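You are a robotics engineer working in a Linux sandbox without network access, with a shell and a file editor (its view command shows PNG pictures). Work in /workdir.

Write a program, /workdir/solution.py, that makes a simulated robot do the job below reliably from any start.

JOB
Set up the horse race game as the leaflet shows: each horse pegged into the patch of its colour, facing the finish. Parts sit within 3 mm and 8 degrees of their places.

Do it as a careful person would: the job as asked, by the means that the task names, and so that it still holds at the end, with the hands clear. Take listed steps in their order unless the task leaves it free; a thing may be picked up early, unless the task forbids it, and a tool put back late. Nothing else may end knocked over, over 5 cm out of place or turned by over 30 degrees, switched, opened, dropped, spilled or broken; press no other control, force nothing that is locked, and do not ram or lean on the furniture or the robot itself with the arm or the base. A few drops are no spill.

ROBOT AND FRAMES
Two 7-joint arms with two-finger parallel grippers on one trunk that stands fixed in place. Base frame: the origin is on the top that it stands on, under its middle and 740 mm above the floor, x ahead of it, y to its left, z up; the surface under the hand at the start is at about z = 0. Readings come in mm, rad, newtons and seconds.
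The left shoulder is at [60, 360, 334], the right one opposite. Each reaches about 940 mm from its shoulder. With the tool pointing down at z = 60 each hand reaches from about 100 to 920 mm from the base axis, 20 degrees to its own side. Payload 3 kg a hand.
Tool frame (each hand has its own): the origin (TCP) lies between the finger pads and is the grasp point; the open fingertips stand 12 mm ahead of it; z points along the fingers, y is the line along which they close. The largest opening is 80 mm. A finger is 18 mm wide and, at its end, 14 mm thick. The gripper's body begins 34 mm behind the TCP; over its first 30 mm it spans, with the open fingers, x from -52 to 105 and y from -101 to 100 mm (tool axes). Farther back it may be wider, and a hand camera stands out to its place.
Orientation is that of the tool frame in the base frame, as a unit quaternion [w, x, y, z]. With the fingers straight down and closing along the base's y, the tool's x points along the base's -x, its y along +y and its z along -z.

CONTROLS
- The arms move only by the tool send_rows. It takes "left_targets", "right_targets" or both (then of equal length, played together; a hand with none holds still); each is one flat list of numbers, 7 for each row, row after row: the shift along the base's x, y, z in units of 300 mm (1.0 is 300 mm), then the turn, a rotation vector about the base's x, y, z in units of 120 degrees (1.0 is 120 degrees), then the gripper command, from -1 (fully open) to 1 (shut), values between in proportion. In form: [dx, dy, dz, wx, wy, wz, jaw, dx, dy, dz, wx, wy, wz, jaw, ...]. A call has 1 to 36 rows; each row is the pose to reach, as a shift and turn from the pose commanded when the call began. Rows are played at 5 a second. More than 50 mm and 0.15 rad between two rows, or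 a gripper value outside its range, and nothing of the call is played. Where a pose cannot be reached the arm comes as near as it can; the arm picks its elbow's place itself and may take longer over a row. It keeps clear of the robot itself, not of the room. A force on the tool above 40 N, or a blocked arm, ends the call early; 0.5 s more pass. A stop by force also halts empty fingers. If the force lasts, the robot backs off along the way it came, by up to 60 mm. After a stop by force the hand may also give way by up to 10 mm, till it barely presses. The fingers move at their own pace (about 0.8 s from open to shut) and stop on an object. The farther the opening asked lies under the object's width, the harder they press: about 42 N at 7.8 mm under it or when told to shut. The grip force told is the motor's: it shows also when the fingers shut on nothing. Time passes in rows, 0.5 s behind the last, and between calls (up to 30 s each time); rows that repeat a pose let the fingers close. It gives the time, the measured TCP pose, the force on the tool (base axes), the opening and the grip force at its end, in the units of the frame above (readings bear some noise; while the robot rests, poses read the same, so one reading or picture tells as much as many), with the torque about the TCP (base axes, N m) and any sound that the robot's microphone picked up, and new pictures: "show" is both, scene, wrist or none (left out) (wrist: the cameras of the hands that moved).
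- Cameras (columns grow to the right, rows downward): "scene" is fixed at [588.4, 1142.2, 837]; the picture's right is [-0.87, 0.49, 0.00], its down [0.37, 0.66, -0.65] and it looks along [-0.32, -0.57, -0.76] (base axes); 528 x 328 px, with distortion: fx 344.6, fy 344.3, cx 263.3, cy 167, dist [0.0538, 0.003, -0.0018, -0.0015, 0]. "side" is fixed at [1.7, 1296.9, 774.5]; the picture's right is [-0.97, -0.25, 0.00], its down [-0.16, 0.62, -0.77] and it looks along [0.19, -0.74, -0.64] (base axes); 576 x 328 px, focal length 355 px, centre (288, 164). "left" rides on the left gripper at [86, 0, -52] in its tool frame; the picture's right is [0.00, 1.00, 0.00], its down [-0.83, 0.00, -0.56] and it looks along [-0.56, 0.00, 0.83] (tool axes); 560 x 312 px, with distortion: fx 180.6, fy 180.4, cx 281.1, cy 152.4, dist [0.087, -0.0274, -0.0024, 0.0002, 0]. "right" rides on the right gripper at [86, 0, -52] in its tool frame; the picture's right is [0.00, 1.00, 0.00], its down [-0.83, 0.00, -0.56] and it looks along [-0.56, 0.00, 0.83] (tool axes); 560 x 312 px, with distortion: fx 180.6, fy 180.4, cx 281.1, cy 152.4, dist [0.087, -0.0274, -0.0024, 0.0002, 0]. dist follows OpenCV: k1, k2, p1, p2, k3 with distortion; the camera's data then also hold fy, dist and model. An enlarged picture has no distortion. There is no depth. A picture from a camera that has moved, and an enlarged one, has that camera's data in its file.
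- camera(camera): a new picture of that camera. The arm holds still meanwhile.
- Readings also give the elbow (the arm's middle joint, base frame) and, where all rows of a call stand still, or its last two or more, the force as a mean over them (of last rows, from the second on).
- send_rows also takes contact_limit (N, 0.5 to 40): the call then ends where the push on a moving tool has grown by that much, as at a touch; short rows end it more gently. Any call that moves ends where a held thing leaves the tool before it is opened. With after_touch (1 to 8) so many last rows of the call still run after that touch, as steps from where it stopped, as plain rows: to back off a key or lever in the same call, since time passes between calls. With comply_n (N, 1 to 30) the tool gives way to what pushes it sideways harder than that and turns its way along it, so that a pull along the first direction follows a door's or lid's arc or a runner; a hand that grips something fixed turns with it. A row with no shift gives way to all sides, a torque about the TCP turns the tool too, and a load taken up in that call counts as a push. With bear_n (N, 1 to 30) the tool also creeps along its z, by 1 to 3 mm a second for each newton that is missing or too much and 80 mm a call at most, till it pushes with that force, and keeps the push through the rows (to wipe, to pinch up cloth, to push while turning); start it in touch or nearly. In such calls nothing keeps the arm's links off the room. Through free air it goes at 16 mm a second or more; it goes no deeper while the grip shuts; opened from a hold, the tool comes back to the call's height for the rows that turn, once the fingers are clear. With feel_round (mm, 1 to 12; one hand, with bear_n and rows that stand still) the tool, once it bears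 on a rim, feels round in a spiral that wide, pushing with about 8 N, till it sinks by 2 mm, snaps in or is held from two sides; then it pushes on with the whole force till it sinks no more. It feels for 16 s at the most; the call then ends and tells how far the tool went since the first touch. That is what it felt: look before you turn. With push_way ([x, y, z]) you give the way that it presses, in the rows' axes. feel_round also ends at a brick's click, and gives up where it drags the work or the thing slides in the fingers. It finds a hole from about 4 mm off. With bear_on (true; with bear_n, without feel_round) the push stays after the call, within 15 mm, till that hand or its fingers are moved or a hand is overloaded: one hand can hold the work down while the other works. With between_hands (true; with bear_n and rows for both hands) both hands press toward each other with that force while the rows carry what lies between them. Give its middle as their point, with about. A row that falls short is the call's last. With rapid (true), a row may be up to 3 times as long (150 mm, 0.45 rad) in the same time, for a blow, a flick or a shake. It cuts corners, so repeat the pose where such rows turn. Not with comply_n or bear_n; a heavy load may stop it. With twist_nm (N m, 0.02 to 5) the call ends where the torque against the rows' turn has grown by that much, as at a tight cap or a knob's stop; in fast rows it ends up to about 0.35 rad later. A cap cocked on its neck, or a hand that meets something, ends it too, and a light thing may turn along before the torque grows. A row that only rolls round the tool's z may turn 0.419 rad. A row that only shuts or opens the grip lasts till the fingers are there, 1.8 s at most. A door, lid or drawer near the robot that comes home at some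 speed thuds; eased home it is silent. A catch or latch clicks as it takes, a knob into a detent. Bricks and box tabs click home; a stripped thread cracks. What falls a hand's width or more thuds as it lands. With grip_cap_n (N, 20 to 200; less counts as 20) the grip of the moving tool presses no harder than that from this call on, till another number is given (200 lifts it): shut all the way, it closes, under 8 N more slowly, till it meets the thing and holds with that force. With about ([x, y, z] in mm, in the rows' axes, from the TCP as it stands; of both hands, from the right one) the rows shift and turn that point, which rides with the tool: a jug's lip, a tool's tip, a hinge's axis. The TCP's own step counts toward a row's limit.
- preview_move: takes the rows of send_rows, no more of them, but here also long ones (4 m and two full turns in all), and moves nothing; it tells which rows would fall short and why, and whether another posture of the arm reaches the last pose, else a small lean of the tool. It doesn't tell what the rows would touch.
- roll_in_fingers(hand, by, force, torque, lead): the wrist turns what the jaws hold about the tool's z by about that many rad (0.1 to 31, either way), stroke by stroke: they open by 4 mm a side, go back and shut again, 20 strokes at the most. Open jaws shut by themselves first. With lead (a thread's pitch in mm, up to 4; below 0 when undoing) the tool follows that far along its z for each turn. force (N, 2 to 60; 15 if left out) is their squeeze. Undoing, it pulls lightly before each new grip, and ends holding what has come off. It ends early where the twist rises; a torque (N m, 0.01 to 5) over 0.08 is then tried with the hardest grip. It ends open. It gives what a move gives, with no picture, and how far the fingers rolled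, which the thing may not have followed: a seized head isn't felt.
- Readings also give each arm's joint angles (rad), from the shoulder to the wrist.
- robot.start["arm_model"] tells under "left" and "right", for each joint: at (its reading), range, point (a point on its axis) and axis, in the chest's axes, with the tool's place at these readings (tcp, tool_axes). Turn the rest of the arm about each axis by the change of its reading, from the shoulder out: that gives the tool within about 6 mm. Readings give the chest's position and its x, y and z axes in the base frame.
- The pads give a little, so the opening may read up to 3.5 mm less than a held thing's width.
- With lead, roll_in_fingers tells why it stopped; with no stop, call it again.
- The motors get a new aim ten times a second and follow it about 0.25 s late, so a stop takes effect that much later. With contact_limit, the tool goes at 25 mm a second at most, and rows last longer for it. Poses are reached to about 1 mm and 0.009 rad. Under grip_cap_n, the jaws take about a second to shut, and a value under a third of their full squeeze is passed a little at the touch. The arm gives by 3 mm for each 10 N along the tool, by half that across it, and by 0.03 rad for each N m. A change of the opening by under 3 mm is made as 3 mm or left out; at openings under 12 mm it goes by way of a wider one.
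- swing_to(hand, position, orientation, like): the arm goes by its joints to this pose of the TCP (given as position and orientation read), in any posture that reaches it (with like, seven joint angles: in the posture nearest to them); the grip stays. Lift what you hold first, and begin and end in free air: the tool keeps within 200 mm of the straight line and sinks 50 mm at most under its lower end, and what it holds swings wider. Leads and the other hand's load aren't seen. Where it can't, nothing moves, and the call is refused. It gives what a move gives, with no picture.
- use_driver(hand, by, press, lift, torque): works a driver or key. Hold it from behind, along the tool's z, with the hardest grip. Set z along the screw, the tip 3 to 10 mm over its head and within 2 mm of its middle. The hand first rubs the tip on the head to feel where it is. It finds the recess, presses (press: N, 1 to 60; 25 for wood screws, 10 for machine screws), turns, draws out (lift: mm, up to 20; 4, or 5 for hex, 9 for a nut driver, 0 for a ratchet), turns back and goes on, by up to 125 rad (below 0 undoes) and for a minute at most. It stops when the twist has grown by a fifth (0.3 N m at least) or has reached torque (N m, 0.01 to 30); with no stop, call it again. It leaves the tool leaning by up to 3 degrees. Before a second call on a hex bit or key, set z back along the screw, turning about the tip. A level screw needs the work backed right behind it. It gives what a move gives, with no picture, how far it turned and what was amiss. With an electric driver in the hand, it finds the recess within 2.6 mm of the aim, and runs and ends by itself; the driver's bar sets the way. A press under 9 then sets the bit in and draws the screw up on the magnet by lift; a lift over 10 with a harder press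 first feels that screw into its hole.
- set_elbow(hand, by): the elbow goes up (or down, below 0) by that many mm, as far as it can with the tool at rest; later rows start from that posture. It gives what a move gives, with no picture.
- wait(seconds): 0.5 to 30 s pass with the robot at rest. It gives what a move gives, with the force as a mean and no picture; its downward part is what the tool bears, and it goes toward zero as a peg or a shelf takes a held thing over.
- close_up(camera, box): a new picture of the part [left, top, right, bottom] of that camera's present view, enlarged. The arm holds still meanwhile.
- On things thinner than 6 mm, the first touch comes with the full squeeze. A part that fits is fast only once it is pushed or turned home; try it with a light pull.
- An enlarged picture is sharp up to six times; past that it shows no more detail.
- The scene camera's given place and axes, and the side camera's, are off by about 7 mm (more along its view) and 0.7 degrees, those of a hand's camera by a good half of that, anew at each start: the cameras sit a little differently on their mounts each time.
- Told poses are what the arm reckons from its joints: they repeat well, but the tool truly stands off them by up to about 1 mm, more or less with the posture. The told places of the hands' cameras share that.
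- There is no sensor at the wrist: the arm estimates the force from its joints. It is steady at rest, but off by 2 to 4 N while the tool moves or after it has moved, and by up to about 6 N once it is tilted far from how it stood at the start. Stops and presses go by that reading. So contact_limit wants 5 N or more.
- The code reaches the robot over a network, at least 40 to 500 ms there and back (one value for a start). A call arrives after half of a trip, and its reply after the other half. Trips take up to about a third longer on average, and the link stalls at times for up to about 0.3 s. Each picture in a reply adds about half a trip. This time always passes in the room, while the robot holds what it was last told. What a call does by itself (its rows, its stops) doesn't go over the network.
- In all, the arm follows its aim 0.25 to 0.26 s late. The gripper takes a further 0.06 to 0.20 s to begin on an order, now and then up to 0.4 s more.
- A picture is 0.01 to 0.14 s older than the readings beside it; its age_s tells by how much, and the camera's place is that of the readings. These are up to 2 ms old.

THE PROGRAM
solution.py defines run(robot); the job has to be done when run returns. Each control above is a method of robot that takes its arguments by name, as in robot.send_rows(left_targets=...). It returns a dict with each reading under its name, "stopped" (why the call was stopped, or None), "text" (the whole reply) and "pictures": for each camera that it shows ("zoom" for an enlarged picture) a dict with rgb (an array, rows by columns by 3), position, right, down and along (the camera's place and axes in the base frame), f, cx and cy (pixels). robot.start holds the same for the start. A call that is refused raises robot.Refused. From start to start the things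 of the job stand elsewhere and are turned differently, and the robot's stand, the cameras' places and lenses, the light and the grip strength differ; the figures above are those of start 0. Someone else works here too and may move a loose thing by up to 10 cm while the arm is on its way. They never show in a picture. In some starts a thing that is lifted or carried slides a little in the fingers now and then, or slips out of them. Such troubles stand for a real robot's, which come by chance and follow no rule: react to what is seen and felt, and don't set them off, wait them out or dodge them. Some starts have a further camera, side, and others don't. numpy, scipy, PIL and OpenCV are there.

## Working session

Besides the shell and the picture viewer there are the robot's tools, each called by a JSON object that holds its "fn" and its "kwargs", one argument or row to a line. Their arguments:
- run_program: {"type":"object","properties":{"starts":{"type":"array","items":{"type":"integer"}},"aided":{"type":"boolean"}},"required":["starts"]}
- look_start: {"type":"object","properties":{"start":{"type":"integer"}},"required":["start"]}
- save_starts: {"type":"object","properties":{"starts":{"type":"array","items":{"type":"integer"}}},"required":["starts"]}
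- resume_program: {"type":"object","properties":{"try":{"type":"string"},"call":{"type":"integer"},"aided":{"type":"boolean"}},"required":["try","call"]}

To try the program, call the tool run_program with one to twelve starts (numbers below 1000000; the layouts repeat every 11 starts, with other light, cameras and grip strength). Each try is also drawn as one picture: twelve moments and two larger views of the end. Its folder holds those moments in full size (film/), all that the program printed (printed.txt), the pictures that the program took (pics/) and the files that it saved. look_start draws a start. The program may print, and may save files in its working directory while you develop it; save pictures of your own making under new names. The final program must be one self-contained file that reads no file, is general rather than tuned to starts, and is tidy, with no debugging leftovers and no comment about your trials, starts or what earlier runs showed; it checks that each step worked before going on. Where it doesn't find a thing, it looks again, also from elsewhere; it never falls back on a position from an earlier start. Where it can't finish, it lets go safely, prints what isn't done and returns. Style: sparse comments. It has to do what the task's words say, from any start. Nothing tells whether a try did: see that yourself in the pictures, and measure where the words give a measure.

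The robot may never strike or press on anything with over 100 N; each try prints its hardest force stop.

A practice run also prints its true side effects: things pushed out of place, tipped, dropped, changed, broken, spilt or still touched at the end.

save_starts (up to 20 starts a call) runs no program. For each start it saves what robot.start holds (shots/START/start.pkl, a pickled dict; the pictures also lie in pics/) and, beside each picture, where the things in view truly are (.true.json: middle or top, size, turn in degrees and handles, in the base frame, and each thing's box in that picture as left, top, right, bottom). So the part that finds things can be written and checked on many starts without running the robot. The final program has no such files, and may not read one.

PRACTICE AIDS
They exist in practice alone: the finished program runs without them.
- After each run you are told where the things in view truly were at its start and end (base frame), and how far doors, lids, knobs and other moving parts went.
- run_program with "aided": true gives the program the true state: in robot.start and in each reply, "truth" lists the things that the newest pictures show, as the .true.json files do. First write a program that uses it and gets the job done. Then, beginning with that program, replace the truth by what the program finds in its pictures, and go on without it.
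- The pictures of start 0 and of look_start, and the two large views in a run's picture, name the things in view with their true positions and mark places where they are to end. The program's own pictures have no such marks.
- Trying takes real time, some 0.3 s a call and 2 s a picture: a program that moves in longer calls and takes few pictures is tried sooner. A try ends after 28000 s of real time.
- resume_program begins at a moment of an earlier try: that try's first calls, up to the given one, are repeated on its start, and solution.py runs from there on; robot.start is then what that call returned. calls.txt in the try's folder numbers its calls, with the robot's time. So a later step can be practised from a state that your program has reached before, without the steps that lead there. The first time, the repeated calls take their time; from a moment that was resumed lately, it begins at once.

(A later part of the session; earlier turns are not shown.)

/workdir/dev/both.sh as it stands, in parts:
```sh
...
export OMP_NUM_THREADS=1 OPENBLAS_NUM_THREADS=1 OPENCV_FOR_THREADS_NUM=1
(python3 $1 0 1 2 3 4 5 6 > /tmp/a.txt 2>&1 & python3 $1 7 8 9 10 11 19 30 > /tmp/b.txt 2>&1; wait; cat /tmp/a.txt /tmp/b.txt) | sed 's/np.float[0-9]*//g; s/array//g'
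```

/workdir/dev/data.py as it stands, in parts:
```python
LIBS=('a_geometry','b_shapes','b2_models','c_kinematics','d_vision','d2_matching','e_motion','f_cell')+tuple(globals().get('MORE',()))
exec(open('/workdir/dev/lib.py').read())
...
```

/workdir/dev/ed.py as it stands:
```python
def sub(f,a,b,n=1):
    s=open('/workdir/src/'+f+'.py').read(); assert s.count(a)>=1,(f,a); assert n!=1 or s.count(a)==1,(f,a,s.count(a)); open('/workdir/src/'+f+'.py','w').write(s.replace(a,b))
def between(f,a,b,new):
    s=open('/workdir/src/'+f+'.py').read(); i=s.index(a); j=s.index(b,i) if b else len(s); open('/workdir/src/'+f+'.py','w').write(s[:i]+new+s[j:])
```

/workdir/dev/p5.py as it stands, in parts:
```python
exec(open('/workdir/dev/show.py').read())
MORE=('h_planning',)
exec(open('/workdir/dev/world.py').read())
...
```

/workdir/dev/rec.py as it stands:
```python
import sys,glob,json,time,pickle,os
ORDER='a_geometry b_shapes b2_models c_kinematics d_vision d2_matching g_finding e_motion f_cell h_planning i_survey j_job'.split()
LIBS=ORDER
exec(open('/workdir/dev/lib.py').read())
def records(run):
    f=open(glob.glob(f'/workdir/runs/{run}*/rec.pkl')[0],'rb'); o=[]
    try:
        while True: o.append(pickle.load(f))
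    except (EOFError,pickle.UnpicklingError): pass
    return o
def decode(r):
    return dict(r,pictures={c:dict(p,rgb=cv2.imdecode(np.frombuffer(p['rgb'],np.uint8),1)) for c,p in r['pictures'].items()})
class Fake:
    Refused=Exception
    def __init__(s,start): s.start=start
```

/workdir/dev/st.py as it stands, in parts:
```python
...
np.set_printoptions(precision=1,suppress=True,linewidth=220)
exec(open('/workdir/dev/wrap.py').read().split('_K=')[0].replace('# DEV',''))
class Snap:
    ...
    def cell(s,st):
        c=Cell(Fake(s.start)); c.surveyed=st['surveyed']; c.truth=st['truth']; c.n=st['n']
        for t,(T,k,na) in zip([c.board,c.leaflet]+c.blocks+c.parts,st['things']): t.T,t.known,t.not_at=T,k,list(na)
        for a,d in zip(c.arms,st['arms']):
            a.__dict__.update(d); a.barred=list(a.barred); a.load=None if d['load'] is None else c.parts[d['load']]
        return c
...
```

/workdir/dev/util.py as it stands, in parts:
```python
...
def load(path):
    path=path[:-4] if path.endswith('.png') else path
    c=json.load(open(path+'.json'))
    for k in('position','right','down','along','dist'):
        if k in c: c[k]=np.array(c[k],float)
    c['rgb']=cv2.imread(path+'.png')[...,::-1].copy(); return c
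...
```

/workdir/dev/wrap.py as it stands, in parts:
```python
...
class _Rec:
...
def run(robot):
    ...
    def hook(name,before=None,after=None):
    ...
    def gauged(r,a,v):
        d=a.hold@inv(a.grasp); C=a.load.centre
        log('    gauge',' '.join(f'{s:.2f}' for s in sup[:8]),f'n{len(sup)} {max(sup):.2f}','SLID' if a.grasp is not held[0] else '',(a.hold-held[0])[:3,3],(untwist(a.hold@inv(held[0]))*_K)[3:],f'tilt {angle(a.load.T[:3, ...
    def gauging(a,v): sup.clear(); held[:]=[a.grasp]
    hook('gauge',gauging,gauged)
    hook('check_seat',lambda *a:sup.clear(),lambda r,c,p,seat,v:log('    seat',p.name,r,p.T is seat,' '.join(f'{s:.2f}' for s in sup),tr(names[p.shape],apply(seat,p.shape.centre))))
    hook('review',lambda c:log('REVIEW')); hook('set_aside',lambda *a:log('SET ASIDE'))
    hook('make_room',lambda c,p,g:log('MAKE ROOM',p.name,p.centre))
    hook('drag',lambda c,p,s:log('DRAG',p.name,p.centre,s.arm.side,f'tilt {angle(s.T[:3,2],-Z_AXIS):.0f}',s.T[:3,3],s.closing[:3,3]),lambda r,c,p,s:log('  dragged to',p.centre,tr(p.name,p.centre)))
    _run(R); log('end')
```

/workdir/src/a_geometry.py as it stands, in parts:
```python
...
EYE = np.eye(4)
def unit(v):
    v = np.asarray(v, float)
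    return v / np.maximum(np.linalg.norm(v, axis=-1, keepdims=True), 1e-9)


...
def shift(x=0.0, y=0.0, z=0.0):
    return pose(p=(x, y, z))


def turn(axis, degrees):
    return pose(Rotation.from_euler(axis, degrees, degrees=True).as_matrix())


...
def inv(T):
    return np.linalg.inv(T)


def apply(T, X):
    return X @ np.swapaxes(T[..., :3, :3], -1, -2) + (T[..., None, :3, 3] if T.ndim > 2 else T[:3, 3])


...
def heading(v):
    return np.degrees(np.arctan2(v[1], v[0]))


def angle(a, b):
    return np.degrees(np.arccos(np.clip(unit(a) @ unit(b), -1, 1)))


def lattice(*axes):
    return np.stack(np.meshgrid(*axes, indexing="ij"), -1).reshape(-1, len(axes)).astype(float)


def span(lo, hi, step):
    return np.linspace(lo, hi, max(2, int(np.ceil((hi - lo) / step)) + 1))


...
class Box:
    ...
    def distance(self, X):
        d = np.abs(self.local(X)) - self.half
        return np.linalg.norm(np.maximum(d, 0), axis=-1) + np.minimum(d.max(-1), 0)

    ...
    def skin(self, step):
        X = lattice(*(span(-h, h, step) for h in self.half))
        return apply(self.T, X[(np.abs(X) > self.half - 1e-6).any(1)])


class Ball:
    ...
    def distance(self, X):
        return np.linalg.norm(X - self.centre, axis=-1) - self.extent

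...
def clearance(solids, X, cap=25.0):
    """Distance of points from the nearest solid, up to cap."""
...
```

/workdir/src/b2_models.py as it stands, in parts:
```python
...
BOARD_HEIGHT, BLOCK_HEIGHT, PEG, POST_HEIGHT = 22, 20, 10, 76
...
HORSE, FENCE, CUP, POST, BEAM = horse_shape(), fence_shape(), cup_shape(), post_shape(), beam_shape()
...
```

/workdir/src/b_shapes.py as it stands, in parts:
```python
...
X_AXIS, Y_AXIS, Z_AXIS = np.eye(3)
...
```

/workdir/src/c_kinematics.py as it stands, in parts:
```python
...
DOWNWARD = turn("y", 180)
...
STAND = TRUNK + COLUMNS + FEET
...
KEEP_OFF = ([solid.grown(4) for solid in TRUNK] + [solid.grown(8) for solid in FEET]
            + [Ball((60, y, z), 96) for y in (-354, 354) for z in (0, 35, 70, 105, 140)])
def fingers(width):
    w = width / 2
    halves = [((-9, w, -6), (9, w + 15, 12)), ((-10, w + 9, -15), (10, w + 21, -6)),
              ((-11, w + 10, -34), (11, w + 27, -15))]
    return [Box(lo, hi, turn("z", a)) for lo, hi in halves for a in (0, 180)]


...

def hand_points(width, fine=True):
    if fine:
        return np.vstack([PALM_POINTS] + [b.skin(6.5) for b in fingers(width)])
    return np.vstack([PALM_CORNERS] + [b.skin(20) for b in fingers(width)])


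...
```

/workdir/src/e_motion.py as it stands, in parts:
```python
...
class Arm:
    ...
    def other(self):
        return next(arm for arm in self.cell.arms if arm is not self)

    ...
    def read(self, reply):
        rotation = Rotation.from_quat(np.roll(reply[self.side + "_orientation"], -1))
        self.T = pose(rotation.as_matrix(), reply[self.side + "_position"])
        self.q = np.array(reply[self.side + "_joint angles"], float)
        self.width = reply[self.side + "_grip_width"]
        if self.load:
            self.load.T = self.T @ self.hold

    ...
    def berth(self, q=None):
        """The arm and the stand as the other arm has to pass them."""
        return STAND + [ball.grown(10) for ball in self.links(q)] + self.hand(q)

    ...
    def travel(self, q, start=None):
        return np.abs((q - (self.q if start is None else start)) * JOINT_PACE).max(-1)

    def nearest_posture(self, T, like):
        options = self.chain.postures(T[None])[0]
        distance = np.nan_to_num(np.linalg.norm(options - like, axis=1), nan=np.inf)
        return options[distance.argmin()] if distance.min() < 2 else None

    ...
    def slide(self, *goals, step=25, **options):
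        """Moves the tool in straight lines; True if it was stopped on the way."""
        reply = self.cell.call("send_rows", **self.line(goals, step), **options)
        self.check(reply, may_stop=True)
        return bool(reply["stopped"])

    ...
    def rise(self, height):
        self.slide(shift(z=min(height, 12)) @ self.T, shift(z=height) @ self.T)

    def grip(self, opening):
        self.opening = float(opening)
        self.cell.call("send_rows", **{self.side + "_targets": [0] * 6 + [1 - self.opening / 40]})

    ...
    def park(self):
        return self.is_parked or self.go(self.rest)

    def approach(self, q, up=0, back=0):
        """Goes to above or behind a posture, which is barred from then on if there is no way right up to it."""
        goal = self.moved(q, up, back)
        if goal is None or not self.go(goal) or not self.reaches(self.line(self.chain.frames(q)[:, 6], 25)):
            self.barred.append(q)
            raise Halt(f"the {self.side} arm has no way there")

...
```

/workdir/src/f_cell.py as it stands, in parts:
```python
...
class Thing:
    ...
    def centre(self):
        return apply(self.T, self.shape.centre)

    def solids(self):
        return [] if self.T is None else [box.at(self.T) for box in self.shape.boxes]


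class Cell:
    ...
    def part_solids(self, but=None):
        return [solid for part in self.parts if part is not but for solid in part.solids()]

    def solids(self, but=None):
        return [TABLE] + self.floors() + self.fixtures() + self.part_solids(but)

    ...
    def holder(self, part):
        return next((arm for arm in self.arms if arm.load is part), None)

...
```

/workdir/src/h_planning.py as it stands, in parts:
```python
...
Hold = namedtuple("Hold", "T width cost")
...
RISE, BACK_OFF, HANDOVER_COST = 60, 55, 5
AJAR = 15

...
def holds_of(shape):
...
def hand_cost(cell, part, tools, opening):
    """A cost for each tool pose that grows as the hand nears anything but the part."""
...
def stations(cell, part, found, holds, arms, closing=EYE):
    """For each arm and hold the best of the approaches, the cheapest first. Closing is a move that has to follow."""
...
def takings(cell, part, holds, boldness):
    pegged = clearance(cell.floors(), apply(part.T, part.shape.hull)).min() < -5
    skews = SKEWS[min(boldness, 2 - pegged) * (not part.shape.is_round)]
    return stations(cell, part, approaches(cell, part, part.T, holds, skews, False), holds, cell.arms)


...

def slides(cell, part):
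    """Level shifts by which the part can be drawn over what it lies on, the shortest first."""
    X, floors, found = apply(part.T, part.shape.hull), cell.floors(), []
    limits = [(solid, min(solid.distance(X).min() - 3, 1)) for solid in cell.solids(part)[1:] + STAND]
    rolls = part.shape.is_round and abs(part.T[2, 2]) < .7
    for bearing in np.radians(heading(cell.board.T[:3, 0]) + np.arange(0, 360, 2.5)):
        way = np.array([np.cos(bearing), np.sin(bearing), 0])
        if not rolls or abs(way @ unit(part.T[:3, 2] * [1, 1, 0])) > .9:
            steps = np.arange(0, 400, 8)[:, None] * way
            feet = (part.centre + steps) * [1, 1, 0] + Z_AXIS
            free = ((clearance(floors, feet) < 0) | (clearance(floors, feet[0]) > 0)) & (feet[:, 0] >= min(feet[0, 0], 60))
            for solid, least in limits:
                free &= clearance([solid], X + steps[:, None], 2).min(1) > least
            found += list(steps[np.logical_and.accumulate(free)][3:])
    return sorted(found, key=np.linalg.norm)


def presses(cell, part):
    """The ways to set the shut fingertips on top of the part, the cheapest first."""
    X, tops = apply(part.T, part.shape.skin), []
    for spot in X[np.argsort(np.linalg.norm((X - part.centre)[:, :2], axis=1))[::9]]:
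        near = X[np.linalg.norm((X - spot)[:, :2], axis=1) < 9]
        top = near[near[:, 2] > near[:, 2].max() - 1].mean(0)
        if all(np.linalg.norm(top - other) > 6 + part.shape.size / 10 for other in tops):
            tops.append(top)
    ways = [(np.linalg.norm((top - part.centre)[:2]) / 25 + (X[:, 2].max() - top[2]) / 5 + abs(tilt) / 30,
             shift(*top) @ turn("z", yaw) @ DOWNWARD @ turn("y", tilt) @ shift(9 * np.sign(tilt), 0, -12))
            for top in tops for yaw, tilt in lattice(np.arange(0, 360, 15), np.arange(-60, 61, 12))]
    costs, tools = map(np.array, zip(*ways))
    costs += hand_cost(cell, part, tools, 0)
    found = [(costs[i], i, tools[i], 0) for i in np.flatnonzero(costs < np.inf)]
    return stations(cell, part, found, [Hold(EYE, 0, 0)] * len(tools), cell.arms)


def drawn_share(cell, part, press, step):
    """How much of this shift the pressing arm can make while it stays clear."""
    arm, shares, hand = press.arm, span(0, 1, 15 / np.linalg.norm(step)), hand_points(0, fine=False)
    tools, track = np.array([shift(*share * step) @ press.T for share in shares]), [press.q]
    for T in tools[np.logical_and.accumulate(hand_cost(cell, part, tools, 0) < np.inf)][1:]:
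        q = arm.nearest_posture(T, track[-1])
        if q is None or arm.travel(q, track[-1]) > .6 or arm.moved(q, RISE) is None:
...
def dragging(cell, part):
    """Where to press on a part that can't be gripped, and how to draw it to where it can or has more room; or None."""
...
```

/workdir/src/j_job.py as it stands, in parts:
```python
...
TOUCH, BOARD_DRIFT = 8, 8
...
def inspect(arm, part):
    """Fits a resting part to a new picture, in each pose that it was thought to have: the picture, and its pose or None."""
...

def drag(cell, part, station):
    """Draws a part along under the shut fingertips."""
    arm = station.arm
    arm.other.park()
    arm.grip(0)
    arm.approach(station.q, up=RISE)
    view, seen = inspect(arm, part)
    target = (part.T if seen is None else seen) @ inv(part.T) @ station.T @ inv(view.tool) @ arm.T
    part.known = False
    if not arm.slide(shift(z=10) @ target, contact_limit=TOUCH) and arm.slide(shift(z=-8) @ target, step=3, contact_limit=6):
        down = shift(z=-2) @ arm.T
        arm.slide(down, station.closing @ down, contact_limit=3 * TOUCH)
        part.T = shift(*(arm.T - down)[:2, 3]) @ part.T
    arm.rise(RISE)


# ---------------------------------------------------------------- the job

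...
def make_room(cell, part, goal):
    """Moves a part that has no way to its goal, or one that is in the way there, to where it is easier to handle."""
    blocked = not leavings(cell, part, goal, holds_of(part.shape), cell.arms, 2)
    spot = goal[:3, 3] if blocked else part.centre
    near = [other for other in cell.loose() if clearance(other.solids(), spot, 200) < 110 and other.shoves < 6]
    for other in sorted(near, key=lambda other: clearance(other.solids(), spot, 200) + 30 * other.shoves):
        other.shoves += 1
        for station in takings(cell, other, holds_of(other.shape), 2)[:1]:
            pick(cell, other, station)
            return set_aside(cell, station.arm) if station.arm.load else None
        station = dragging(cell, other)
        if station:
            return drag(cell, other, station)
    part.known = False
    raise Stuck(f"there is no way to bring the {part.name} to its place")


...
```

```bash
cd /workdir; for d in runs/025_start*; do echo $d; grep -E "DRAG|dragged|rows|HALT|nothing|found|SOUND|SET" $d/log.txt | cut -c1-170; done
```

```text
runs/025_start0
 126  210.8   79 SET ASIDE
 131  225.9   82    rows l 3 [581.6 194.8  31.1] F [ 0.2 -0.6 -1. ] w 9.9  the force on the tool changed by as much as was a
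 141  234.4   86  found yellow horse [581.3 194.6  24.7] tilt 0 0 | true [-0.3 -1.6  0.3] yaw 71.0 tilt 0
 141  234.4   93 DRAG yellow horse [581.3 194.6  24.7] left tilt 0 [583.5 201.8  54.2] [-10.  -63.2   0. ]
 147  254.5   93    rows l 7 [584.1 201.5  57.7] F [-0.5 -0.8  0.6] w 0.0  the force on the tool changed by as much as was a
 149  259.3   93   dragged to [570.9 131.8  24.7] | true [ 39.1  52.2 -18.7] yaw 69.0 tilt 93
 159  266.0   96  found yellow horse [609.6 184.7   6.3] tilt 93 0 | true [ 0.4 -0.7 -0.3] yaw 69.0 tilt 93
 159  266.0  105 DRAG yellow horse [609.6 184.7   6.3] right tilt 24 [601.1 190.9  27.9] [ -7.2 -63.6   0. ]
 169  301.2  106    rows r 6 [601.5 190.8  27.7] F [1.6 0.3 0.2] w 0.0  the force on the tool changed by as much as was a
 171  306.0  106   dragged to [602.1 121.3   6.3] | true [ 3.9 22.7 -0.3] yaw 69.0 tilt 93
 179  312.9  108  found yellow horse [603.9 144.5   6.3] tilt 93 0 | true [ 2.1 -0.5 -0.3] yaw 69.0 tilt 93
 190  335.6  110 SET ASIDE
 194  349.7  113    rows l 3 [380.1  94.5  16.9] F [-1.2 -0.1 -0.1] w 15.9  the force on the tool changed by as much as was a
 206  360.4  115  found beam [432.6  96.4  13. ] tilt 0 0 | true [-0.6 -0.4 -0. ] yaw 92.0 tilt 0
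 206  360.4  127 DRAG beam [432.6  96.4  13. ] left tilt 24 [428.8  97.7  40.6] [-26.  -58.5   0. ]
 212  384.1  127    rows l 6 [425.4  97.5  41.3] F [ 2.7  2.  -0.3] w 0.0  the force on the tool changed by as much as was a
 214  388.9  127   dragged to [405.5  39.2  13. ] | true [ 9.5 30.8 -0. ] yaw 88.0 tilt 66
 225  396.7  130  found beam [415.6  70.2   8. ] tilt 90 0 | true [-0.6 -0.2  5. ] yaw 88.0 tilt 66
 225  396.7  143 DRAG beam [415.6  70.2   8. ] left tilt 48 [417.1  68.8  30.7] [57.5 28.1  0. ]
 231  424.6  144    rows l 6 [416.9  67.8  39. ] F [ 2.5 -2.4  0.2] w 0.0  the force on the tool changed by as much as was a
 233  429.4  144   dragged to [473.4  98.7   8. ] | true [-57.4 -22.7  -0. ] yaw -91.0 tilt 90
 243  436.7  147  found beam [417.   75.7   8. ] tilt 90 0 | true [-1.   0.3  0. ] yaw -91.0 tilt 90
 255  466.9  151 SET ASIDE
 258  476.1  153    rows r 3 [240.   72.9  66.5] F [0.2 0.5 1. ] w 13.8  the force on the tool changed by as much as was a
 270  486.8  157  found post [123.3  95.5   8. ] tilt 92 0 | true [ 1.7  1.5 -0. ] yaw -37.0 tilt 92
 270  486.8  161 DRAG post [123.3  95.5   8. ] right tilt 24 [122.4  91.9  29.4] [48.3 42.   0. ]
 276  504.2  161    rows r 6 [123.8  93.1  29.7] F [0.9 0.6 0.3] w 0.0  the force on the tool changed by as much as was a
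 278  509.0  161   dragged to [170.9 137.    8. ] | true [-25.9 -20.   -0. ] yaw -37.0 tilt 92
 288  515.5  164  found post [144.3 116.6   8. ] tilt 92 0 | true [ 0.7  0.4 -0. ] yaw -37.0 tilt 92
 288  515.5  169 DRAG post [144.3 116.6   8. ] right tilt 0 [144.2 116.3  26.7] [20.8 60.5  0. ]
 294  533.6  169    rows r 6 [144.3 116.4  27.4] F [ 0.5 -0.2  1.3] w 0.0  the force on the tool changed by as much as was a
 295  536.1  169    rows r 4 [153.7 144.6  27.5] F [ 0.9 -3.2  4.9] w 0.0  the force on the tool changed by as much as was a
 296  537.4  169   dragged to [153.7 144.8   8. ] | true [ -3.7 -13.8  -0. ] yaw -37.0 tilt 92
 304  544.0  172  found post [150.  130.4   8. ] tilt 92 0 | true [ 0.   0.6 -0. ] yaw -37.0 tilt 92
runs/025_start1
  79  156.9   60 SET ASIDE
  82  169.9   62    rows l 3 [484.7 541.2  32.2] F [-1.1 -1.6  0.9] w 10.1  the force on the tool changed by as much as was a
  94  178.6   64  found yellow horse [484.6 541.2  24.7] tilt 0 0 | true [-0.6 -0.2  0.3] yaw -165.0 tilt 0
  94  178.6   72 DRAG yellow horse [484.6 541.2  24.7] left tilt 24 [459.4 537.9  62.7] [29.6 56.8  0. ]
 100  199.3   72    rows l 6 [459.  536.8  59.2] F [-0.1 -1.8  4.2] w 0.0  the force on the tool changed by as much as was a
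 102  204.1   72   dragged to [513.5 598.3  24.7] | true [-40.5 -26.3 -18.7] yaw -162.0 tilt 93
 114  213.9   86  found yellow horse [473.6 571.3   6.3] tilt 93 0 | true [-0.6  0.7 -0.3] yaw -162.0 tilt 93
 114  213.9   94 DRAG yellow horse [473.6 571.3   6.3] left tilt 48 [478.3 563.2  27.9] [ 47.2 -43.2   0. ]
 120  245.9   94    rows l 7 [477.6 563.7  27.8] F [-0.1 -2.   2.8] w 0.0  the force on the tool changed by as much as was a
 122  250.7   94   dragged to [521.3 527.5   6.3] | true [-37.3  36.5  -0.3] yaw -161.0 tilt 93
 134  260.1   96  found yellow horse [484.4 564.1   6.3] tilt 93 0 | true [-0.4 -0.1 -0.3] yaw -161.0 tilt 93
 143  275.7   98 SET ASIDE
 148  290.9  100    rows l 3 [361.7 763.1  41.1] F [ 0.4 -2.   1.2] w 25.2  the force on the tool changed by as much as was a
 160  299.2  109  found cup [362.5 762.8  25. ] tilt 0 0 | true [-0.5  0.2 -0. ] yaw 29.0 tilt 0
 160  299.2  114 DRAG cup [362.5 762.8  25. ] left tilt 48 [354.1 761.1  64.2] [-27.  58.   0.]
 166  325.0  114    rows l 6 [353.4 761.   64.1] F [-1.1 -1.8  3.1] w 0.0  the force on the tool changed by as much as was a
 168  329.8  114   dragged to [335.  821.1  25. ] | true [ 25.  -53.1 -13. ] yaw 37.0 tilt 87
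 176  336.5  128  found cup [360.9 767.4  11.7] tilt 87 0 | true [-0.9  0.6  0.3] yaw 37.0 tilt 87
 176  336.5  130 DRAG cup [360.9 767.4  11.7] left tilt 0 [356.8 772.8  34.8] [-50.8  39.    0. ]
 182  362.5  130    rows l 7 [356.8 773.8  36.6] F [-1.2 -1.3  1.9] w 0.0  the force on the tool changed by as much as was a
 184  367.3  130   dragged to [309.1 806.3  11.7] | true [ 68.9 -22.3   0.3] yaw -159.0 tilt 87
 196  376.7  146  found cup [379.7 784.6  11.7] tilt 87 0 | true [-1.7 -0.6  0.3] yaw -159.0 tilt 87
 207  412.0  148 SET ASIDE
 211  425.5  151    rows r 3 [ 495.8 -108.8   26.6] F [ 2.1  0.8 -0.5] w 15.8  the force on the tool changed by as much as was a
 223  435.4  154  found beam [ 463.5 -115.2   13. ] tilt 0 0 | true [0.5 0.2 6. ] yaw 108.0 tilt 7
 223  435.4  168 DRAG beam [ 463.5 -115.2   13. ] right tilt 48 [ 466.8 -113.1   40.7] [-56.8 -29.6   0. ]
 229  461.8  168    rows r 7 [ 461.4 -113.8   47.8] F [1.2 0.6 1. ] w 0.0  the force on the tool changed by as much as was a
 231  466.6  168   dragged to [ 408.  -144.1   13. ] | true [18.  17.1  6. ] yaw 100.0 tilt 12
 241  474.0  181  found beam [ 424.9 -127.7   18.8] tilt 12 0 | true [1.1 0.7 0.2] yaw 100.0 tilt 12
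 241  474.0  195 DRAG beam [ 424.9 -127.7   18.8] right tilt 0 [ 423.6 -131.    44.7] [-60.1  21.9   0. ]
 247  509.5  195    rows r 6 [ 424.3 -129.9   46.2] F [1.4 0.1 1. ] w 0.0  the force on the tool changed by as much as was a
 249  514.3  195   dragged to [ 364.9 -106.3   18.8] | true [ 56.1 -13.7  -5.8] yaw 95.0 tilt 0
 257  521.1  198  found beam [ 420.4 -121.3   13. ] tilt 0 0 | true [ 0.6  1.3 -0. ] yaw 95.0 tilt 0
runs/025_start3
  90  160.3   61 SET ASIDE
  95  182.3   70    rows l 3 [532.6 448.2  18.3] F [ 1.1 -0.5 -0.5] w 16.0  the force on the tool changed by as much as was a
 107  191.6   73  found beam [535.2 451.   13. ] tilt 0 0 | true [-1.2 -1.   0. ] yaw -33.0 tilt 0
 107  191.6   85 DRAG beam [535.2 451.   13. ] left tilt 48 [536.4 452.4  40.7] [33.1 54.8  0. ]
 113  216.4   85    rows l 7 [535.8 452.8  40.5] F [ 0.   0.7 -1.7] w 0.0  the force on the tool changed by as much as was a
 115  221.3   85   dragged to [568.9 505.8  13. ] | true [-34.9 -55.8   0. ] yaw -33.0 tilt 0
 123  227.3   87  found beam [534.4 451.3  13. ] tilt 0 0 | true [-0.4 -1.3  0. ] yaw -33.0 tilt 0
 123  227.3   99 DRAG beam [534.4 451.3  13. ] left tilt 0 [535.4 451.9  38. ] [51.5 38.   0. ]
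 129  252.0   99    rows l 7 [535.6 451.1  38.4] F [ 1.2 -1.8  0.2] w 0.0  the force on the tool changed by as much as was a
 131  256.8   99   dragged to [586.7 489.4  13. ] | true [-0.7 -1.4  0. ] yaw -33.0 tilt 0
 141  263.9  101  found beam [586.1 489.4  13. ] tilt 0 0 | true [-0.1 -1.4  0. ] yaw -33.0 tilt 0
 149  278.5  102 SET ASIDE
 152  287.0  104    rows l 3 [361.  546.6  31.8] F [ 0.2 -0.6 -1.4] w 10.0  the force on the tool changed by as much as was a
 164  297.1  106  found yellow horse [363.1 547.8  24.7] tilt 0 0 | true [-1.1 -0.8  0.3] yaw 32.0 tilt 0
 164  297.1  113 DRAG yellow horse [363.1 547.8  24.7] left tilt 0 [383.4 556.7  60.1] [-37.7 -51.7   0. ]
 172  318.1  113    rows l 6 [381.4 556.4  62.4] F [ 0.5 -2.4  3.4] w 0.0  the force on the tool changed by as much as was a
 174  323.0  113   dragged to [326.8 497.6  24.7] | true [ 11.2 -19.6 -18.7] yaw 39.0 tilt 93
 185  334.3  115  found yellow horse [339.1 480.1   6.3] tilt 93 0 | true [-1.1 -2.1 -0.3] yaw 39.0 tilt 93
 185  334.3  123 DRAG yellow horse [339.1 480.1   6.3] left tilt 24 [328.7 487.2  27.8] [-4.4 63.9  0. ]
 191  354.4  123    rows l 7 [326.9 485.4  27.8] F [ 0.  -0.5 -0.9] w 0.0  the force on the tool changed by as much as was a
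 193  359.4  123   dragged to [334.2 544.5   6.3] | true [  2.8 -21.5  -0.3] yaw 37.0 tilt 93
 201  365.4  125  found yellow horse [337.8 524.4   6.3] tilt 93 0 | true [-0.8 -1.4 -0.3] yaw 37.0 tilt 93
 211  384.5  129 SET ASIDE
 215  395.1  131    rows l 3 [483.6 425.   66. ] F [-0.2 -0.6 -0.1] w 14.0  the force on the tool changed by as much as was a
 227  405.5  150  found post [481.6 425.1  48. ] tilt 0 0 | true [-0.6 -0.1  0. ] yaw -40.0 tilt 2
 227  405.5  155 DRAG post [481.6 425.1  48. ] left tilt 48 [484.1 426.5 110.3] [-48.2  42.1   0. ]
 234  441.2  155   dragged to [481.6 425.1  48. ] | true [  9.4 100.9 -40. ] yaw 114.0 tilt 92
 246  451.4  160  found post [491.9 526.8   8. ] tilt 92 0 | true [-0.9 -0.8 -0. ] yaw 114.0 tilt 92
 246  451.4  164 DRAG post [491.9 526.8   8. ] left tilt 0 [492.1 527.   26.7] [64.   1.6  0. ]
 252  468.9  164    rows l 7 [491.3 526.2  27.3] F [ 0.4 -0.1  0.3] w 0.0  the force on the tool changed by as much as was a
 254  473.7  164   dragged to [555.6 528.    8. ] | true [-21.6   5.   -0. ] yaw 113.0 tilt 92
 264  479.7  166  found post [535.1 533.7   8. ] tilt 92 0 | true [-1.1 -0.7 -0. ] yaw 113.0 tilt 92
runs/025_start4
 140  200.7   87  found fence [271.1 102.1  30. ] tilt 0 0 | true [-1.1 -0.1  0. ] yaw -90.0 tilt 0
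 150  222.6   96  found fence [271.  101.7  30. ] tilt 0 0 | true [-1.   0.3  0. ] yaw -90.0 tilt 0
 150  222.6  106 DRAG fence [271.  101.7  30. ] right tilt 24 [269.6  99.2  64.4] [-27.  49.   0.]
 156  249.8  106    rows r 7 [268.9 100.5  64.4] F [2.  3.4 0.5] w 0.0  the force on the tool changed by as much as was a
 158  254.1  106   dragged to [243.5 149.2  30. ] | true [-18.5 -46.2   0. ] yaw -90.0 tilt 0
 166  259.1  113  found fence [270.4 104.6  30. ] tilt 0 0 | true [-1.4 -0.6  0. ] yaw -90.0 tilt 0
 166  259.1  123 DRAG fence [270.4 104.6  30. ] right tilt 24 [269.  102.4  64.4] [-29.  -47.9   0. ]
 172  283.9  123    rows r 7 [268.5 102.3  64.5] F [ 1.4  1.7 -1.6] w 0.0  the force on the tool changed by as much as was a
 174  288.2  123   dragged to [241.  56.  30.] | true [-16.  47.   0.] yaw -90.0 tilt 0
 182  293.3  132  found fence [270.2 102.7  30. ] tilt 0 0 | true [-1.2 -0.7 -0. ] yaw -90.0 tilt 0
 192  319.7  133 SET ASIDE
 196  332.0  136    rows l 3 [605.8 747.9  48. ] F [1.5 0.8 3.4] w 10.0  the force on the tool changed by as much as was a
 206  340.1  137  found yellow horse [604.3 745.6  24.7] tilt 0 0 | true [0.7 1.4 0.3] yaw 34.0 tilt 0
 206  340.1  145 DRAG yellow horse [604.3 745.6  24.7] left tilt 48 [619.  762.   62.8] [ 15.3 -62.1   0. ]
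 212  359.9  145    rows l 7 [618.5 764.5  64.5] F [-2.   1.3  1.5] w 0.0  the force on the tool changed by as much as was a
 214  364.5  145   dragged to [619.2 682.   24.7] | true [ -8.2  44.  -18.7] yaw 32.0 tilt 93
 220  369.9  147  found yellow horse [610.5 725.3   6.3] tilt 93 0 | true [ 0.5  0.7 -0.3] yaw 32.0 tilt 93
 220  369.9  155 DRAG yellow horse [610.5 725.3   6.3] left tilt 24 [607.1 736.6  27.9] [-28.4  57.3   0. ]
 226  389.3  155    rows l 7 [607.9 737.7  27.6] F [ 0.9 -0.2  0.5] w 0.0  the force on the tool changed by as much as was a
 228  393.9  155   dragged to [582.1 781.4   6.3] | true [ 2.9 -3.4 -0.3] yaw 33.0 tilt 93
 235  400.5  157  found yellow horse [584.5 776.9   6.3] tilt 93 0 | true [ 0.5  1.1 -0.3] yaw 33.0 tilt 93
 245  421.8  159    rows r 3 [128.7 181.6 101.5] F [ 1.2  1.4 -0.5] w 0.0  the held thing left the tool; the commanded pose 
 245  421.8  159 HALT in pick the cup slipped out
 255  427.1  162  found cup [132.9 182.4  11.7] tilt 87 0 | true [-0.9  0.6  0.3] yaw 134.0 tilt 87
 255  427.1  166 DRAG cup [132.9 182.4  11.7] right tilt 48 [121.5 168.4  39.8] [-25.7 -58.6   0. ]
 261  442.7  166    rows r 7 [122.  168.3  39.3] F [-0.1  1.6 -2.2] w 0.0  the force on the tool changed by as much as was a
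 263  447.3  166   dragged to [107.4 123.2  11.7] | true [ 3.6 29.8 13.3] yaw 149.0 tilt 180
 270  454.3  175  found cup [112.2 153.3  25. ] tilt 180 0 | true [-1.2 -0.3  0. ] yaw 149.0 tilt 180
 270  454.3  183 DRAG cup [112.2 153.3  25. ] right tilt 24 [109.  154.1  64.2] [54.6 33.3  0. ]
 277  483.1  183    rows r 7 [109.  153.7  64.6] F [ 1.8  4.6 -2.7] w 0.0  the force on the tool changed by as much as was a
 279  487.8  183   dragged to [167.6 186.6  25. ] | true [-44.6   9.4 -13. ] yaw 153.0 tilt 87
 289  494.1  186  found cup [124.8 195.7  11.7] tilt 87 0 | true [-1.8  0.3  0.3] yaw 153.0 tilt 87
runs/025_start7
  79  167.8   62 SET ASIDE
  83  180.4   64    rows l 3 [551.7 734.9  33.8] F [-0.5 -0.6  1.2] w 10.1  the force on the tool changed by as much as was a
  95  193.8   66  found yellow horse [583.8 725.4   6.3] tilt 93 0 | true [ 0.2  0.6 -0.3] yaw -128.0 tilt 93
  95  193.8   74 DRAG yellow horse [583.8 725.4   6.3] left tilt 0 [574.7 732.6  25.2] [-8.6 63.4  0. ]
 101  217.8   74    rows l 7 [573.9 733.7  25.5] F [ 0.9 -0.3 -0.1] w 0.0  the force on the tool changed by as much as was a
 103  223.2   74   dragged to [574.9 789.1   6.3] | true [ 14.1 -21.1  -0.3] yaw -124.0 tilt 93
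 111  230.8   75  found yellow horse [588.5 767.5   6.3] tilt 93 0 | true [ 0.5  0.5 -0.3] yaw -124.0 tilt 93
 111  230.8   83 DRAG yellow horse [588.5 767.5   6.3] left tilt 24 [581.3 776.5  27.9] [ 55.6 -31.8   0. ]
 117  251.2   83    rows l 6 [581.9 777.8  28.3] F [ 0.5 -0.7 -0.2] w 0.0  the force on the tool changed by as much as was a
 119  256.5   83   dragged to [643.4 736.2   6.3] | true [ 1.6  1.8 -0.3] yaw -122.0 tilt 93
 126  265.1   85  found yellow horse [643.8 737.    6.3] tilt 93 0 | true [ 1.2  1.  -0.3] yaw -122.0 tilt 93
 137  290.1   88 SET ASIDE
 141  304.5   90    rows r 3 [410.7 -16.5  23.9] F [-0.8  1.8 -0.7] w 16.0  the force on the tool changed by as much as was a
 153  315.6  110  found beam [409.2 -15.7  18.2] tilt 19 1 | true [-0.2  2.7 -0.2] yaw 103.0 tilt 8
 153  315.6  123 DRAG beam [409.2 -15.7  18.2] left tilt 48 [411.  -20.1  47.1] [-64.   -0.3   0. ]
 162  369.7  124    rows l 6 [410.9 -20.9  46.9] F [ 0.7 -0.2 -0.8] w 0.0  the force on the tool changed by as much as was a
 164  374.9  124   dragged to [345.2 -15.5  18.2] | true [ 1.8 13.5 -3.2] yaw 99.0 tilt 46
 172  384.1  127  found beam [346.1  -1.9   8. ] tilt 90 1 | true [ 0.9 -0.1  7. ] yaw 99.0 tilt 46
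 172  384.1  141 DRAG beam [346.1  -1.9   8. ] right tilt 0 [345.1  -2.   28. ] [ 39.2 -50.6   0. ]
 182  423.6  141    rows r 7 [344.3  -3.9  27.9] F [-0.2 -0.4  3.1] w 0.0  the force on the tool changed by as much as was a
 184  429.0  141   dragged to [385.9 -51.6   8. ] | true [-2.9 -1.4 -0. ] yaw -93.0 tilt 90
 192  436.3  144  found beam [380.8 -53.4   8. ] tilt 90 0 | true [2.2 0.4 0. ] yaw -93.0 tilt 90
 204  463.2  146 SET ASIDE
 206  473.6  149    SOUND heard: thud
 206  473.6  149 HALT in set_aside the cup slipped out
 218  487.1  162  found cup [519.7 102.7  11.7] tilt 87 0 | true [0.3 0.3 0.3] yaw -148.0 tilt 87
 218  487.1  164 DRAG cup [519.7 102.7  11.7] left tilt 24 [523.9  95.8  36.3] [ 45.4 -45.1   0. ]
 225  513.6  164    rows l 6 [524.9  96.3  36.6] F [-0.1 -0.3  0.4] w 0.0  the force on the tool changed by as much as was a
 227  518.9  164   dragged to [563.7  57.6  11.7] | true [-53.7  28.4   0.3] yaw -153.0 tilt 87
 235  527.9  173  found cup [509.4  84.   11.7] tilt 87 0 | true [0.6 2.  0.3] yaw -153.0 tilt 87
 235  527.9  175 DRAG cup [509.4  84.   11.7] left tilt 24 [504.2  92.6  37.4] [ 39.2 -50.6   0. ]
 242  550.6  175    rows l 7 [505.2  94.2  36.5] F [ 1.8 -0.7 -0.3] w 0.0  the force on the tool changed by as much as was a
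 244  556.1  175   dragged to [547.7  34.1  11.7] | true [-11.7  11.9  -0.7] yaw -154.0 tilt 87
 254  564.2  184  found cup [536.3  45.5  11.7] tilt 87 0 | true [-0.3  0.5 -0.7] yaw -154.0 tilt 87
runs/025_start9
 127  217.2   79 SET ASIDE
 130  226.2   81    rows r 3 [605.5  58.5  66. ] F [1.4 0.3 2.5] w 14.0  the force on the tool changed by as much as was a
 140  234.7   92  found post [606.   59.1  48. ] tilt 0 0 | true [-2.  -1.1 -0. ] yaw 168.0 tilt 1
 140  234.7   97 DRAG post [606.   59.1  48. ] left tilt 24 [608.9  57.5 110.2] [-52.   37.2   0. ]
 150  271.7   97    rows l 6 [608.6  57.8 111. ] F [-0.1  0.1 -1.4] w 0.0  the force on the tool changed by as much as was a
 152  276.5   97   dragged to [553.4  96.3  48. ] | true [  4.6  -6.3 -40. ] yaw -121.0 tilt 92
 162  283.4  100  found post [558.8  88.7   8. ] tilt 92 0 | true [-0.8  1.3 -0. ] yaw -121.0 tilt 92
 162  283.4  103 DRAG post [558.8  88.7   8. ] left tilt 24 [561.3  87.1  29.4] [ 46.7 -43.7   0. ]
 168  298.5  103    rows l 7 [562.   88.5  29.9] F [-1.  -0.3 -1.6] w 0.0  the force on the tool changed by as much as was a
 169  302.3  103    rows l 4 [608.7  46.5  33.6] F [-0.2 -0.6 -2.1] w 0.0  the force on the tool changed by as much as was a
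 170  303.6  103   dragged to [605.5  46.7   8. ] | true [-27.5  25.3  -0. ] yaw -113.0 tilt 92
 182  311.1  105  found post [579.9  71.7   8. ] tilt 92 0 | true [-1.9  0.3 -0. ] yaw -113.0 tilt 92
 192  329.1  106 SET ASIDE
 197  344.5  110    rows l 3 [629.7 130.6  32.4] F [ 0.2 -0.3 -0.5] w 9.9  the force on the tool changed by as much as was a
 207  353.6  112  found yellow horse [632.2 129.8  24.7] tilt 0 1 | true [-2.2  1.2  0.3] yaw 166.0 tilt 0
 207  353.6  119 DRAG yellow horse [632.2 129.8  24.7] left tilt 0 [611.8 138.2  60.1] [-63.7   6.2   0. ]
 213  371.7  119    rows l 6 [609.5 139.7  62.4] F [-0.5 -1.1  1.1] w 0.0  the force on the tool changed by as much as was a
 215  376.5  119   dragged to [567.8 136.5  24.7] | true [ 54.2 -37.5 -18.7] yaw 161.0 tilt 93
 225  381.9  121  found yellow horse [621.4  97.9   6.3] tilt 93 0 | true [ 0.6  1.1 -0.3] yaw 161.0 tilt 93
 225  381.9  130 DRAG yellow horse [621.4  97.9   6.3] right tilt 24 [628.4 110.5  27.9] [-59.9  22.5   0. ]
 234  411.6  131    rows r 7 [629.7 113.7  28.4] F [-0.1  0.4  1.8] w 0.0  the force on the tool changed by as much as was a
 236  416.4  131   dragged to [560.7 120.    6.3] | true [ 41.3 -13.   -0.3] yaw 163.0 tilt 93
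 246  423.6  133  found yellow horse [601.9 108.8   6.3] tilt 93 0 | true [ 0.1 -1.8 -0.3] yaw 163.0 tilt 93
 258  449.6  136 SET ASIDE
 262  463.3  139    rows l 3 [385.8  57.7  26.8] F [-0.2 -1.4  0.5] w 16.1  the force on the tool changed by as much as was a
 272  471.3  142  found beam [391.   80.7   8. ] tilt 90 0 | true [-0.  -0.7 -0. ] yaw -92.0 tilt 90
 272  471.3  156 DRAG beam [391.   80.7   8. ] left tilt 24 [389.1  82.3  30.6] [-57.7  27.6   0. ]
 278  499.1  156    rows l 7 [388.6  81.   31. ] F [ 0.8 -1.9  0.5] w 0.0  the force on the tool changed by as much as was a
 280  503.9  156   dragged to [334.2 108.    8. ] | true [12.8 -7.  -0. ] yaw -92.0 tilt 90
 288  511.4  159  found beam [346.6 102.7   8. ] tilt 90 0 | true [ 0.4 -1.7 -0. ] yaw -92.0 tilt 90
 288  511.4  173 DRAG beam [346.6 102.7   8. ] left tilt 24 [342.7 104.4  30.6] [-62.  -15.9   0. ]
 294  536.2  174    rows l 7 [336.2 104.1  30.8] F [ 1.5 -1.6  1.1] w 0.0  the force on the tool changed by as much as was a
 296  541.0  174   dragged to [285.4  86.3   8. ] | true [10.6  1.7 -0. ] yaw -93.0 tilt 90
 306  546.7  177  found beam [296.2  88.5   8. ] tilt 90 0 | true [-0.2 -0.5  0. ] yaw -93.0 tilt 90
```

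```bash
cd /workdir; python3 - <<'E'
exec(open('dev/ed.py').read())
between('h_planning','def slides(',None,'''def slides(cell, part):
    """Level shifts by which the part can be pushed over what it lies on, the shortest first."""
    X, floors, found = apply(part.T, part.shape.hull), cell.floors(), []
    limits = [(solid, min(solid.distance(X).min() - 3, 1)) for solid in cell.solids(part)[1:] + STAND]
    for bearing in np.radians(heading(cell.board.T[:3, 0]) + np.arange(0, 360, 2.5)):
        steps = np.arange(0, 400, 8)[:, None] * [np.cos(bearing), np.sin(bearing), 0]
        feet = (part.centre + steps) * [1, 1, 0] + Z_AXIS
        free = ((clearance(floors, feet) < 0) | (clearance(floors, feet[0]) > 0)) & (feet[:, 0] >= min(feet[0, 0], 60))
        for solid, least in limits:
            free &= clearance([solid], X + steps[:, None], 2).min(1) > least
        found += list(steps[np.logical_and.accumulate(free)][3:])
    return sorted(found, key=np.linalg.norm)


def pushes(cell, part, way):
    """The ways to set the shut fingers down behind the part so as to push it this way, the cheapest first."""
    track = shift(*part.centre[:2]) @ turn("z", heading(way))
    X, tools, costs = apply(inv(track) @ part.T, part.shape.skin[::3]), [], []
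    for level, yaw, tilt in lattice((3, BOARD_HEIGHT + 3), np.arange(0, 360, 15), np.arange(-60, 61, 12)):
        T = shift(z=level) @ turn("z", yaw) @ DOWNWARD @ turn("y", tilt) @ shift(9 * np.sign(tilt), 0, -12)
        low = apply(T, hand_points(0))
        low = low[low[:, 2] < max(X[:, 2].max(), level) + 3]
        ahead = X[(X[:, 1] > low[:, 1].min() - 4) & (X[:, 1] < low[:, 1].max() + 4) & (X[:, 2] > level + 1)]
        if len(ahead) > 5:
            tools.append(track @ shift(ahead[:, 0].min() - low[:, 0].max() - PUSH_GAP) @ T)
            costs.append(level / 20 + abs(tilt) / 30 + 1.5 * abs(np.sin(np.radians(2 * yaw))))
    costs += hand_cost(cell, part, np.array(tools), 0)
    found = [(costs[i], i, tools[i], 0) for i in np.flatnonzero(costs < np.inf)]
    return stations(cell, part, found, [Hold(EYE, 0, 0)] * len(tools), cell.arms)


def clear_share(cell, part, push, step):
    """How much of this shift the pushing arm can make while it stays clear."""
    arm, shares, hand = push.arm, span(0, 1, 15 / np.linalg.norm(step)), hand_points(0, fine=False)
    tools, track = np.array([shift(*share * step) @ push.T for share in shares]), [push.q]
    for T in tools[np.logical_and.accumulate(hand_cost(cell, part, tools, 0) < np.inf)][1:]:
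        q = arm.nearest_posture(T, track[-1])
        if q is None or arm.travel(q, track[-1]) > .6 or arm.moved(q, RISE) is None:
            break
        track.append(q)
    gaps = np.minimum(arm.room(track, hand[:0], cell.solids(part)), arm.room(track, hand, arm.other.berth(arm.other.rest)))
    return shares[:len(track)][np.logical_and.accumulate(gaps > 2)].max(initial=0)


def shoving(cell, part):
    """How to push a part that can't be gripped to where it can, or at least has more room; or None."""
    home, goals, best = part.T, [], (np.inf, None)
    lengthwise = heading(home[:3, (part.shape.hi - part.shape.lo).argmax()])
    for step in slides(cell, part):
        length = np.linalg.norm(step)
        if all(length / 40 < price + 12 and np.linalg.norm(step - other) > 20 + length / 8 for price, other in goals):
            part.T = shift(*step) @ home
            grips = [grip.cost + grip.hold.cost for grip in takings(cell, part, holds_of(part.shape), 0)]
            room = clearance(cell.leaflet.solids() + KEEP_OFF, part.centre, 130) + clearance(cell.part_solids(part), part.centre, 50)
            slant = abs(np.sin(2 * np.radians(heading(step) - lengthwise)))
            goals.append((length / 40 + min(grips + [40 - room / 8]) + 3 - room / 60 + 3 * slant, step))
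    part.T = home
    for price, step in sorted(goals, key=lambda goal: goal[0])[:40]:
        step = step + PUSH_GAP * unit(step)
        for push in pushes(cell, part, step)[:30] if price + 1 < best[0] else ():
            share = clear_share(cell, part, push, step) if price + push.cost < best[0] else 0
            cost = price + push.cost + (share < 1) * (16 - 12 * share)
            if share * np.linalg.norm(step) > 20 + PUSH_GAP and cost < best[0]:
                best = cost, push._replace(closing=shift(*share * step))
    return best[1]
''')
sub('h_planning','AJAR = 15','AJAR, PUSH_GAP = 15, 6')
sub('c_kinematics','def hand_points(','@functools.lru_cache(64)\ndef hand_points(')
between('j_job','def drag(','# ---------------------------------------------------------------- the job','''def shove(cell, part, station):
    """Pushes a part along with the shut fingers."""
    arm, way = station.arm, unit(station.closing[:3, 3])
    arm.other.park()
    arm.grip(0)
    arm.approach(station.q, up=RISE)
    view, seen = inspect(arm, part)
    moved = np.zeros(3) if seen is None else apply(seen, part.shape.centre) - part.centre
    start, part.known = shift(*(moved @ way) * way) @ station.T @ inv(view.tool) @ arm.T, False
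    if not arm.slide(shift(z=30) @ start, start, contact_limit=TOUCH):
        arm.slide(station.closing @ start, contact_limit=TOUCH)
        part.T = shift(*(arm.T - start)[:2, 3]) @ part.T
        arm.slide(shift(*-4 * way) @ arm.T)
    arm.rise(RISE)


''')
sub('j_job','''        station = dragging(cell, other)
        if station:
            return drag(cell, other, station)''','''        station = shoving(cell, other)
        if station:
            return shove(cell, other, station)''')
s=open('dev/wrap.py').read().replace("hook('drag',","hook('shove',").replace("'DRAG'","'SHOVE'").replace("dragged to","shoved to"); open('dev/wrap.py','w').write(s)
E
cat > dev/n2.py <<'E'
exec(open('/workdir/dev/st.py').read())
cases=pickle.load(open('dev/cache/noway.pkl','rb'))
for k,(st,n,e,i) in enumerate(cases):
    if len(sys.argv)>1 and k%2!=int(sys.argv[1]): continue
    S=Snap(f'024_start{st}'); c=S.cell(e[1]); p=c.parts[i]
    if c.holder(p) or (st,n) in((110,450),(110,943)) or p.T[2,2]>.999 and p.shape is FENCE: continue
    t3=time.time(); d=shoving(c,p)
    print(st,n,p.name,p.centre,d and (d.arm.side,round(d.cost,1),round(angle(d.T[:3,2],-Z_AXIS)),d.T[:3,3]-p.centre,d.closing[:3,3]),round(time.time()-t3),flush=True)
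E
export OMP_NUM_THREADS=1 OPENBLAS_NUM_THREADS=1; (python3 dev/n2.py 0 > /tmp/a.txt 2>&1 & python3 dev/n2.py 1 > /tmp/b.txt 2>&1; wait; cat /tmp/a.txt /tmp/b.txt) | sed 's/np.float[0-9]*//g; s/array//g'
```

```text
101 634 cup [494.1 210.9  11.7] None 9
102 424 post [488.5 -98.2   8. ] ('left', (1.3), 12, ([11.2, 74.4,  8.6]), ([ -5.2, -80.4,   0. ])) 10
104 349 orange horse [ 61.5 479.5   6.3] ('left', (3.9), 48, ([-55.4,  21.6,  11.5]), ([ 43.6, -14.6,   0. ])) 17
105 586 fence [479.2 220.6  20.1] ('left', (3.7), 12, ([ 7. , 82.1, 18.5]), ([  -1.7, -150. ,    0. ])) 12
109 884 beam [485.5 -40.6  13. ] ('left', (1.6), 0, ([  6.7, 153.9,  24. ]), ([  -8.5, -197.8,    0. ])) 16
111 617 fence [516.1  99.7  14.4] ('right', (3.7), 36, ([-0.2, 79.3, 25.6]), ([   0.8, -150. ,    0. ])) 10
102 405 post [444.6 -34.2  30. ] ('left', (2.2), 12, ([-26.4,  67.8,   8.6]), ([  8.4, -28.8,   0. ])) 29
103 370 fence [181.6 374.3  27. ] None 29
104 484 fence [448.3 491.2  36.8] ('left', (1.4), 0, ([ 31.6, 162.8, -21.8]), ([-11.8, -60.9,   0. ])) 19
105 440 fence [162.  257.8  15.7] ('right', (4.6), 48, ([71.8, 18.9, 24. ]), ([-92.1, -28. ,   0. ])) 24
109 1007 post [ 356.5 -224.5    8. ] None 8
110 577 fence [501.4 421.7   5. ] ('left', (2.9), 12, ([  7.3, -78.5,  11.6]), ([ -1.9, 157.3,   0. ])) 9
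110 1315 post [150.  416.8   8. ] None 17
```

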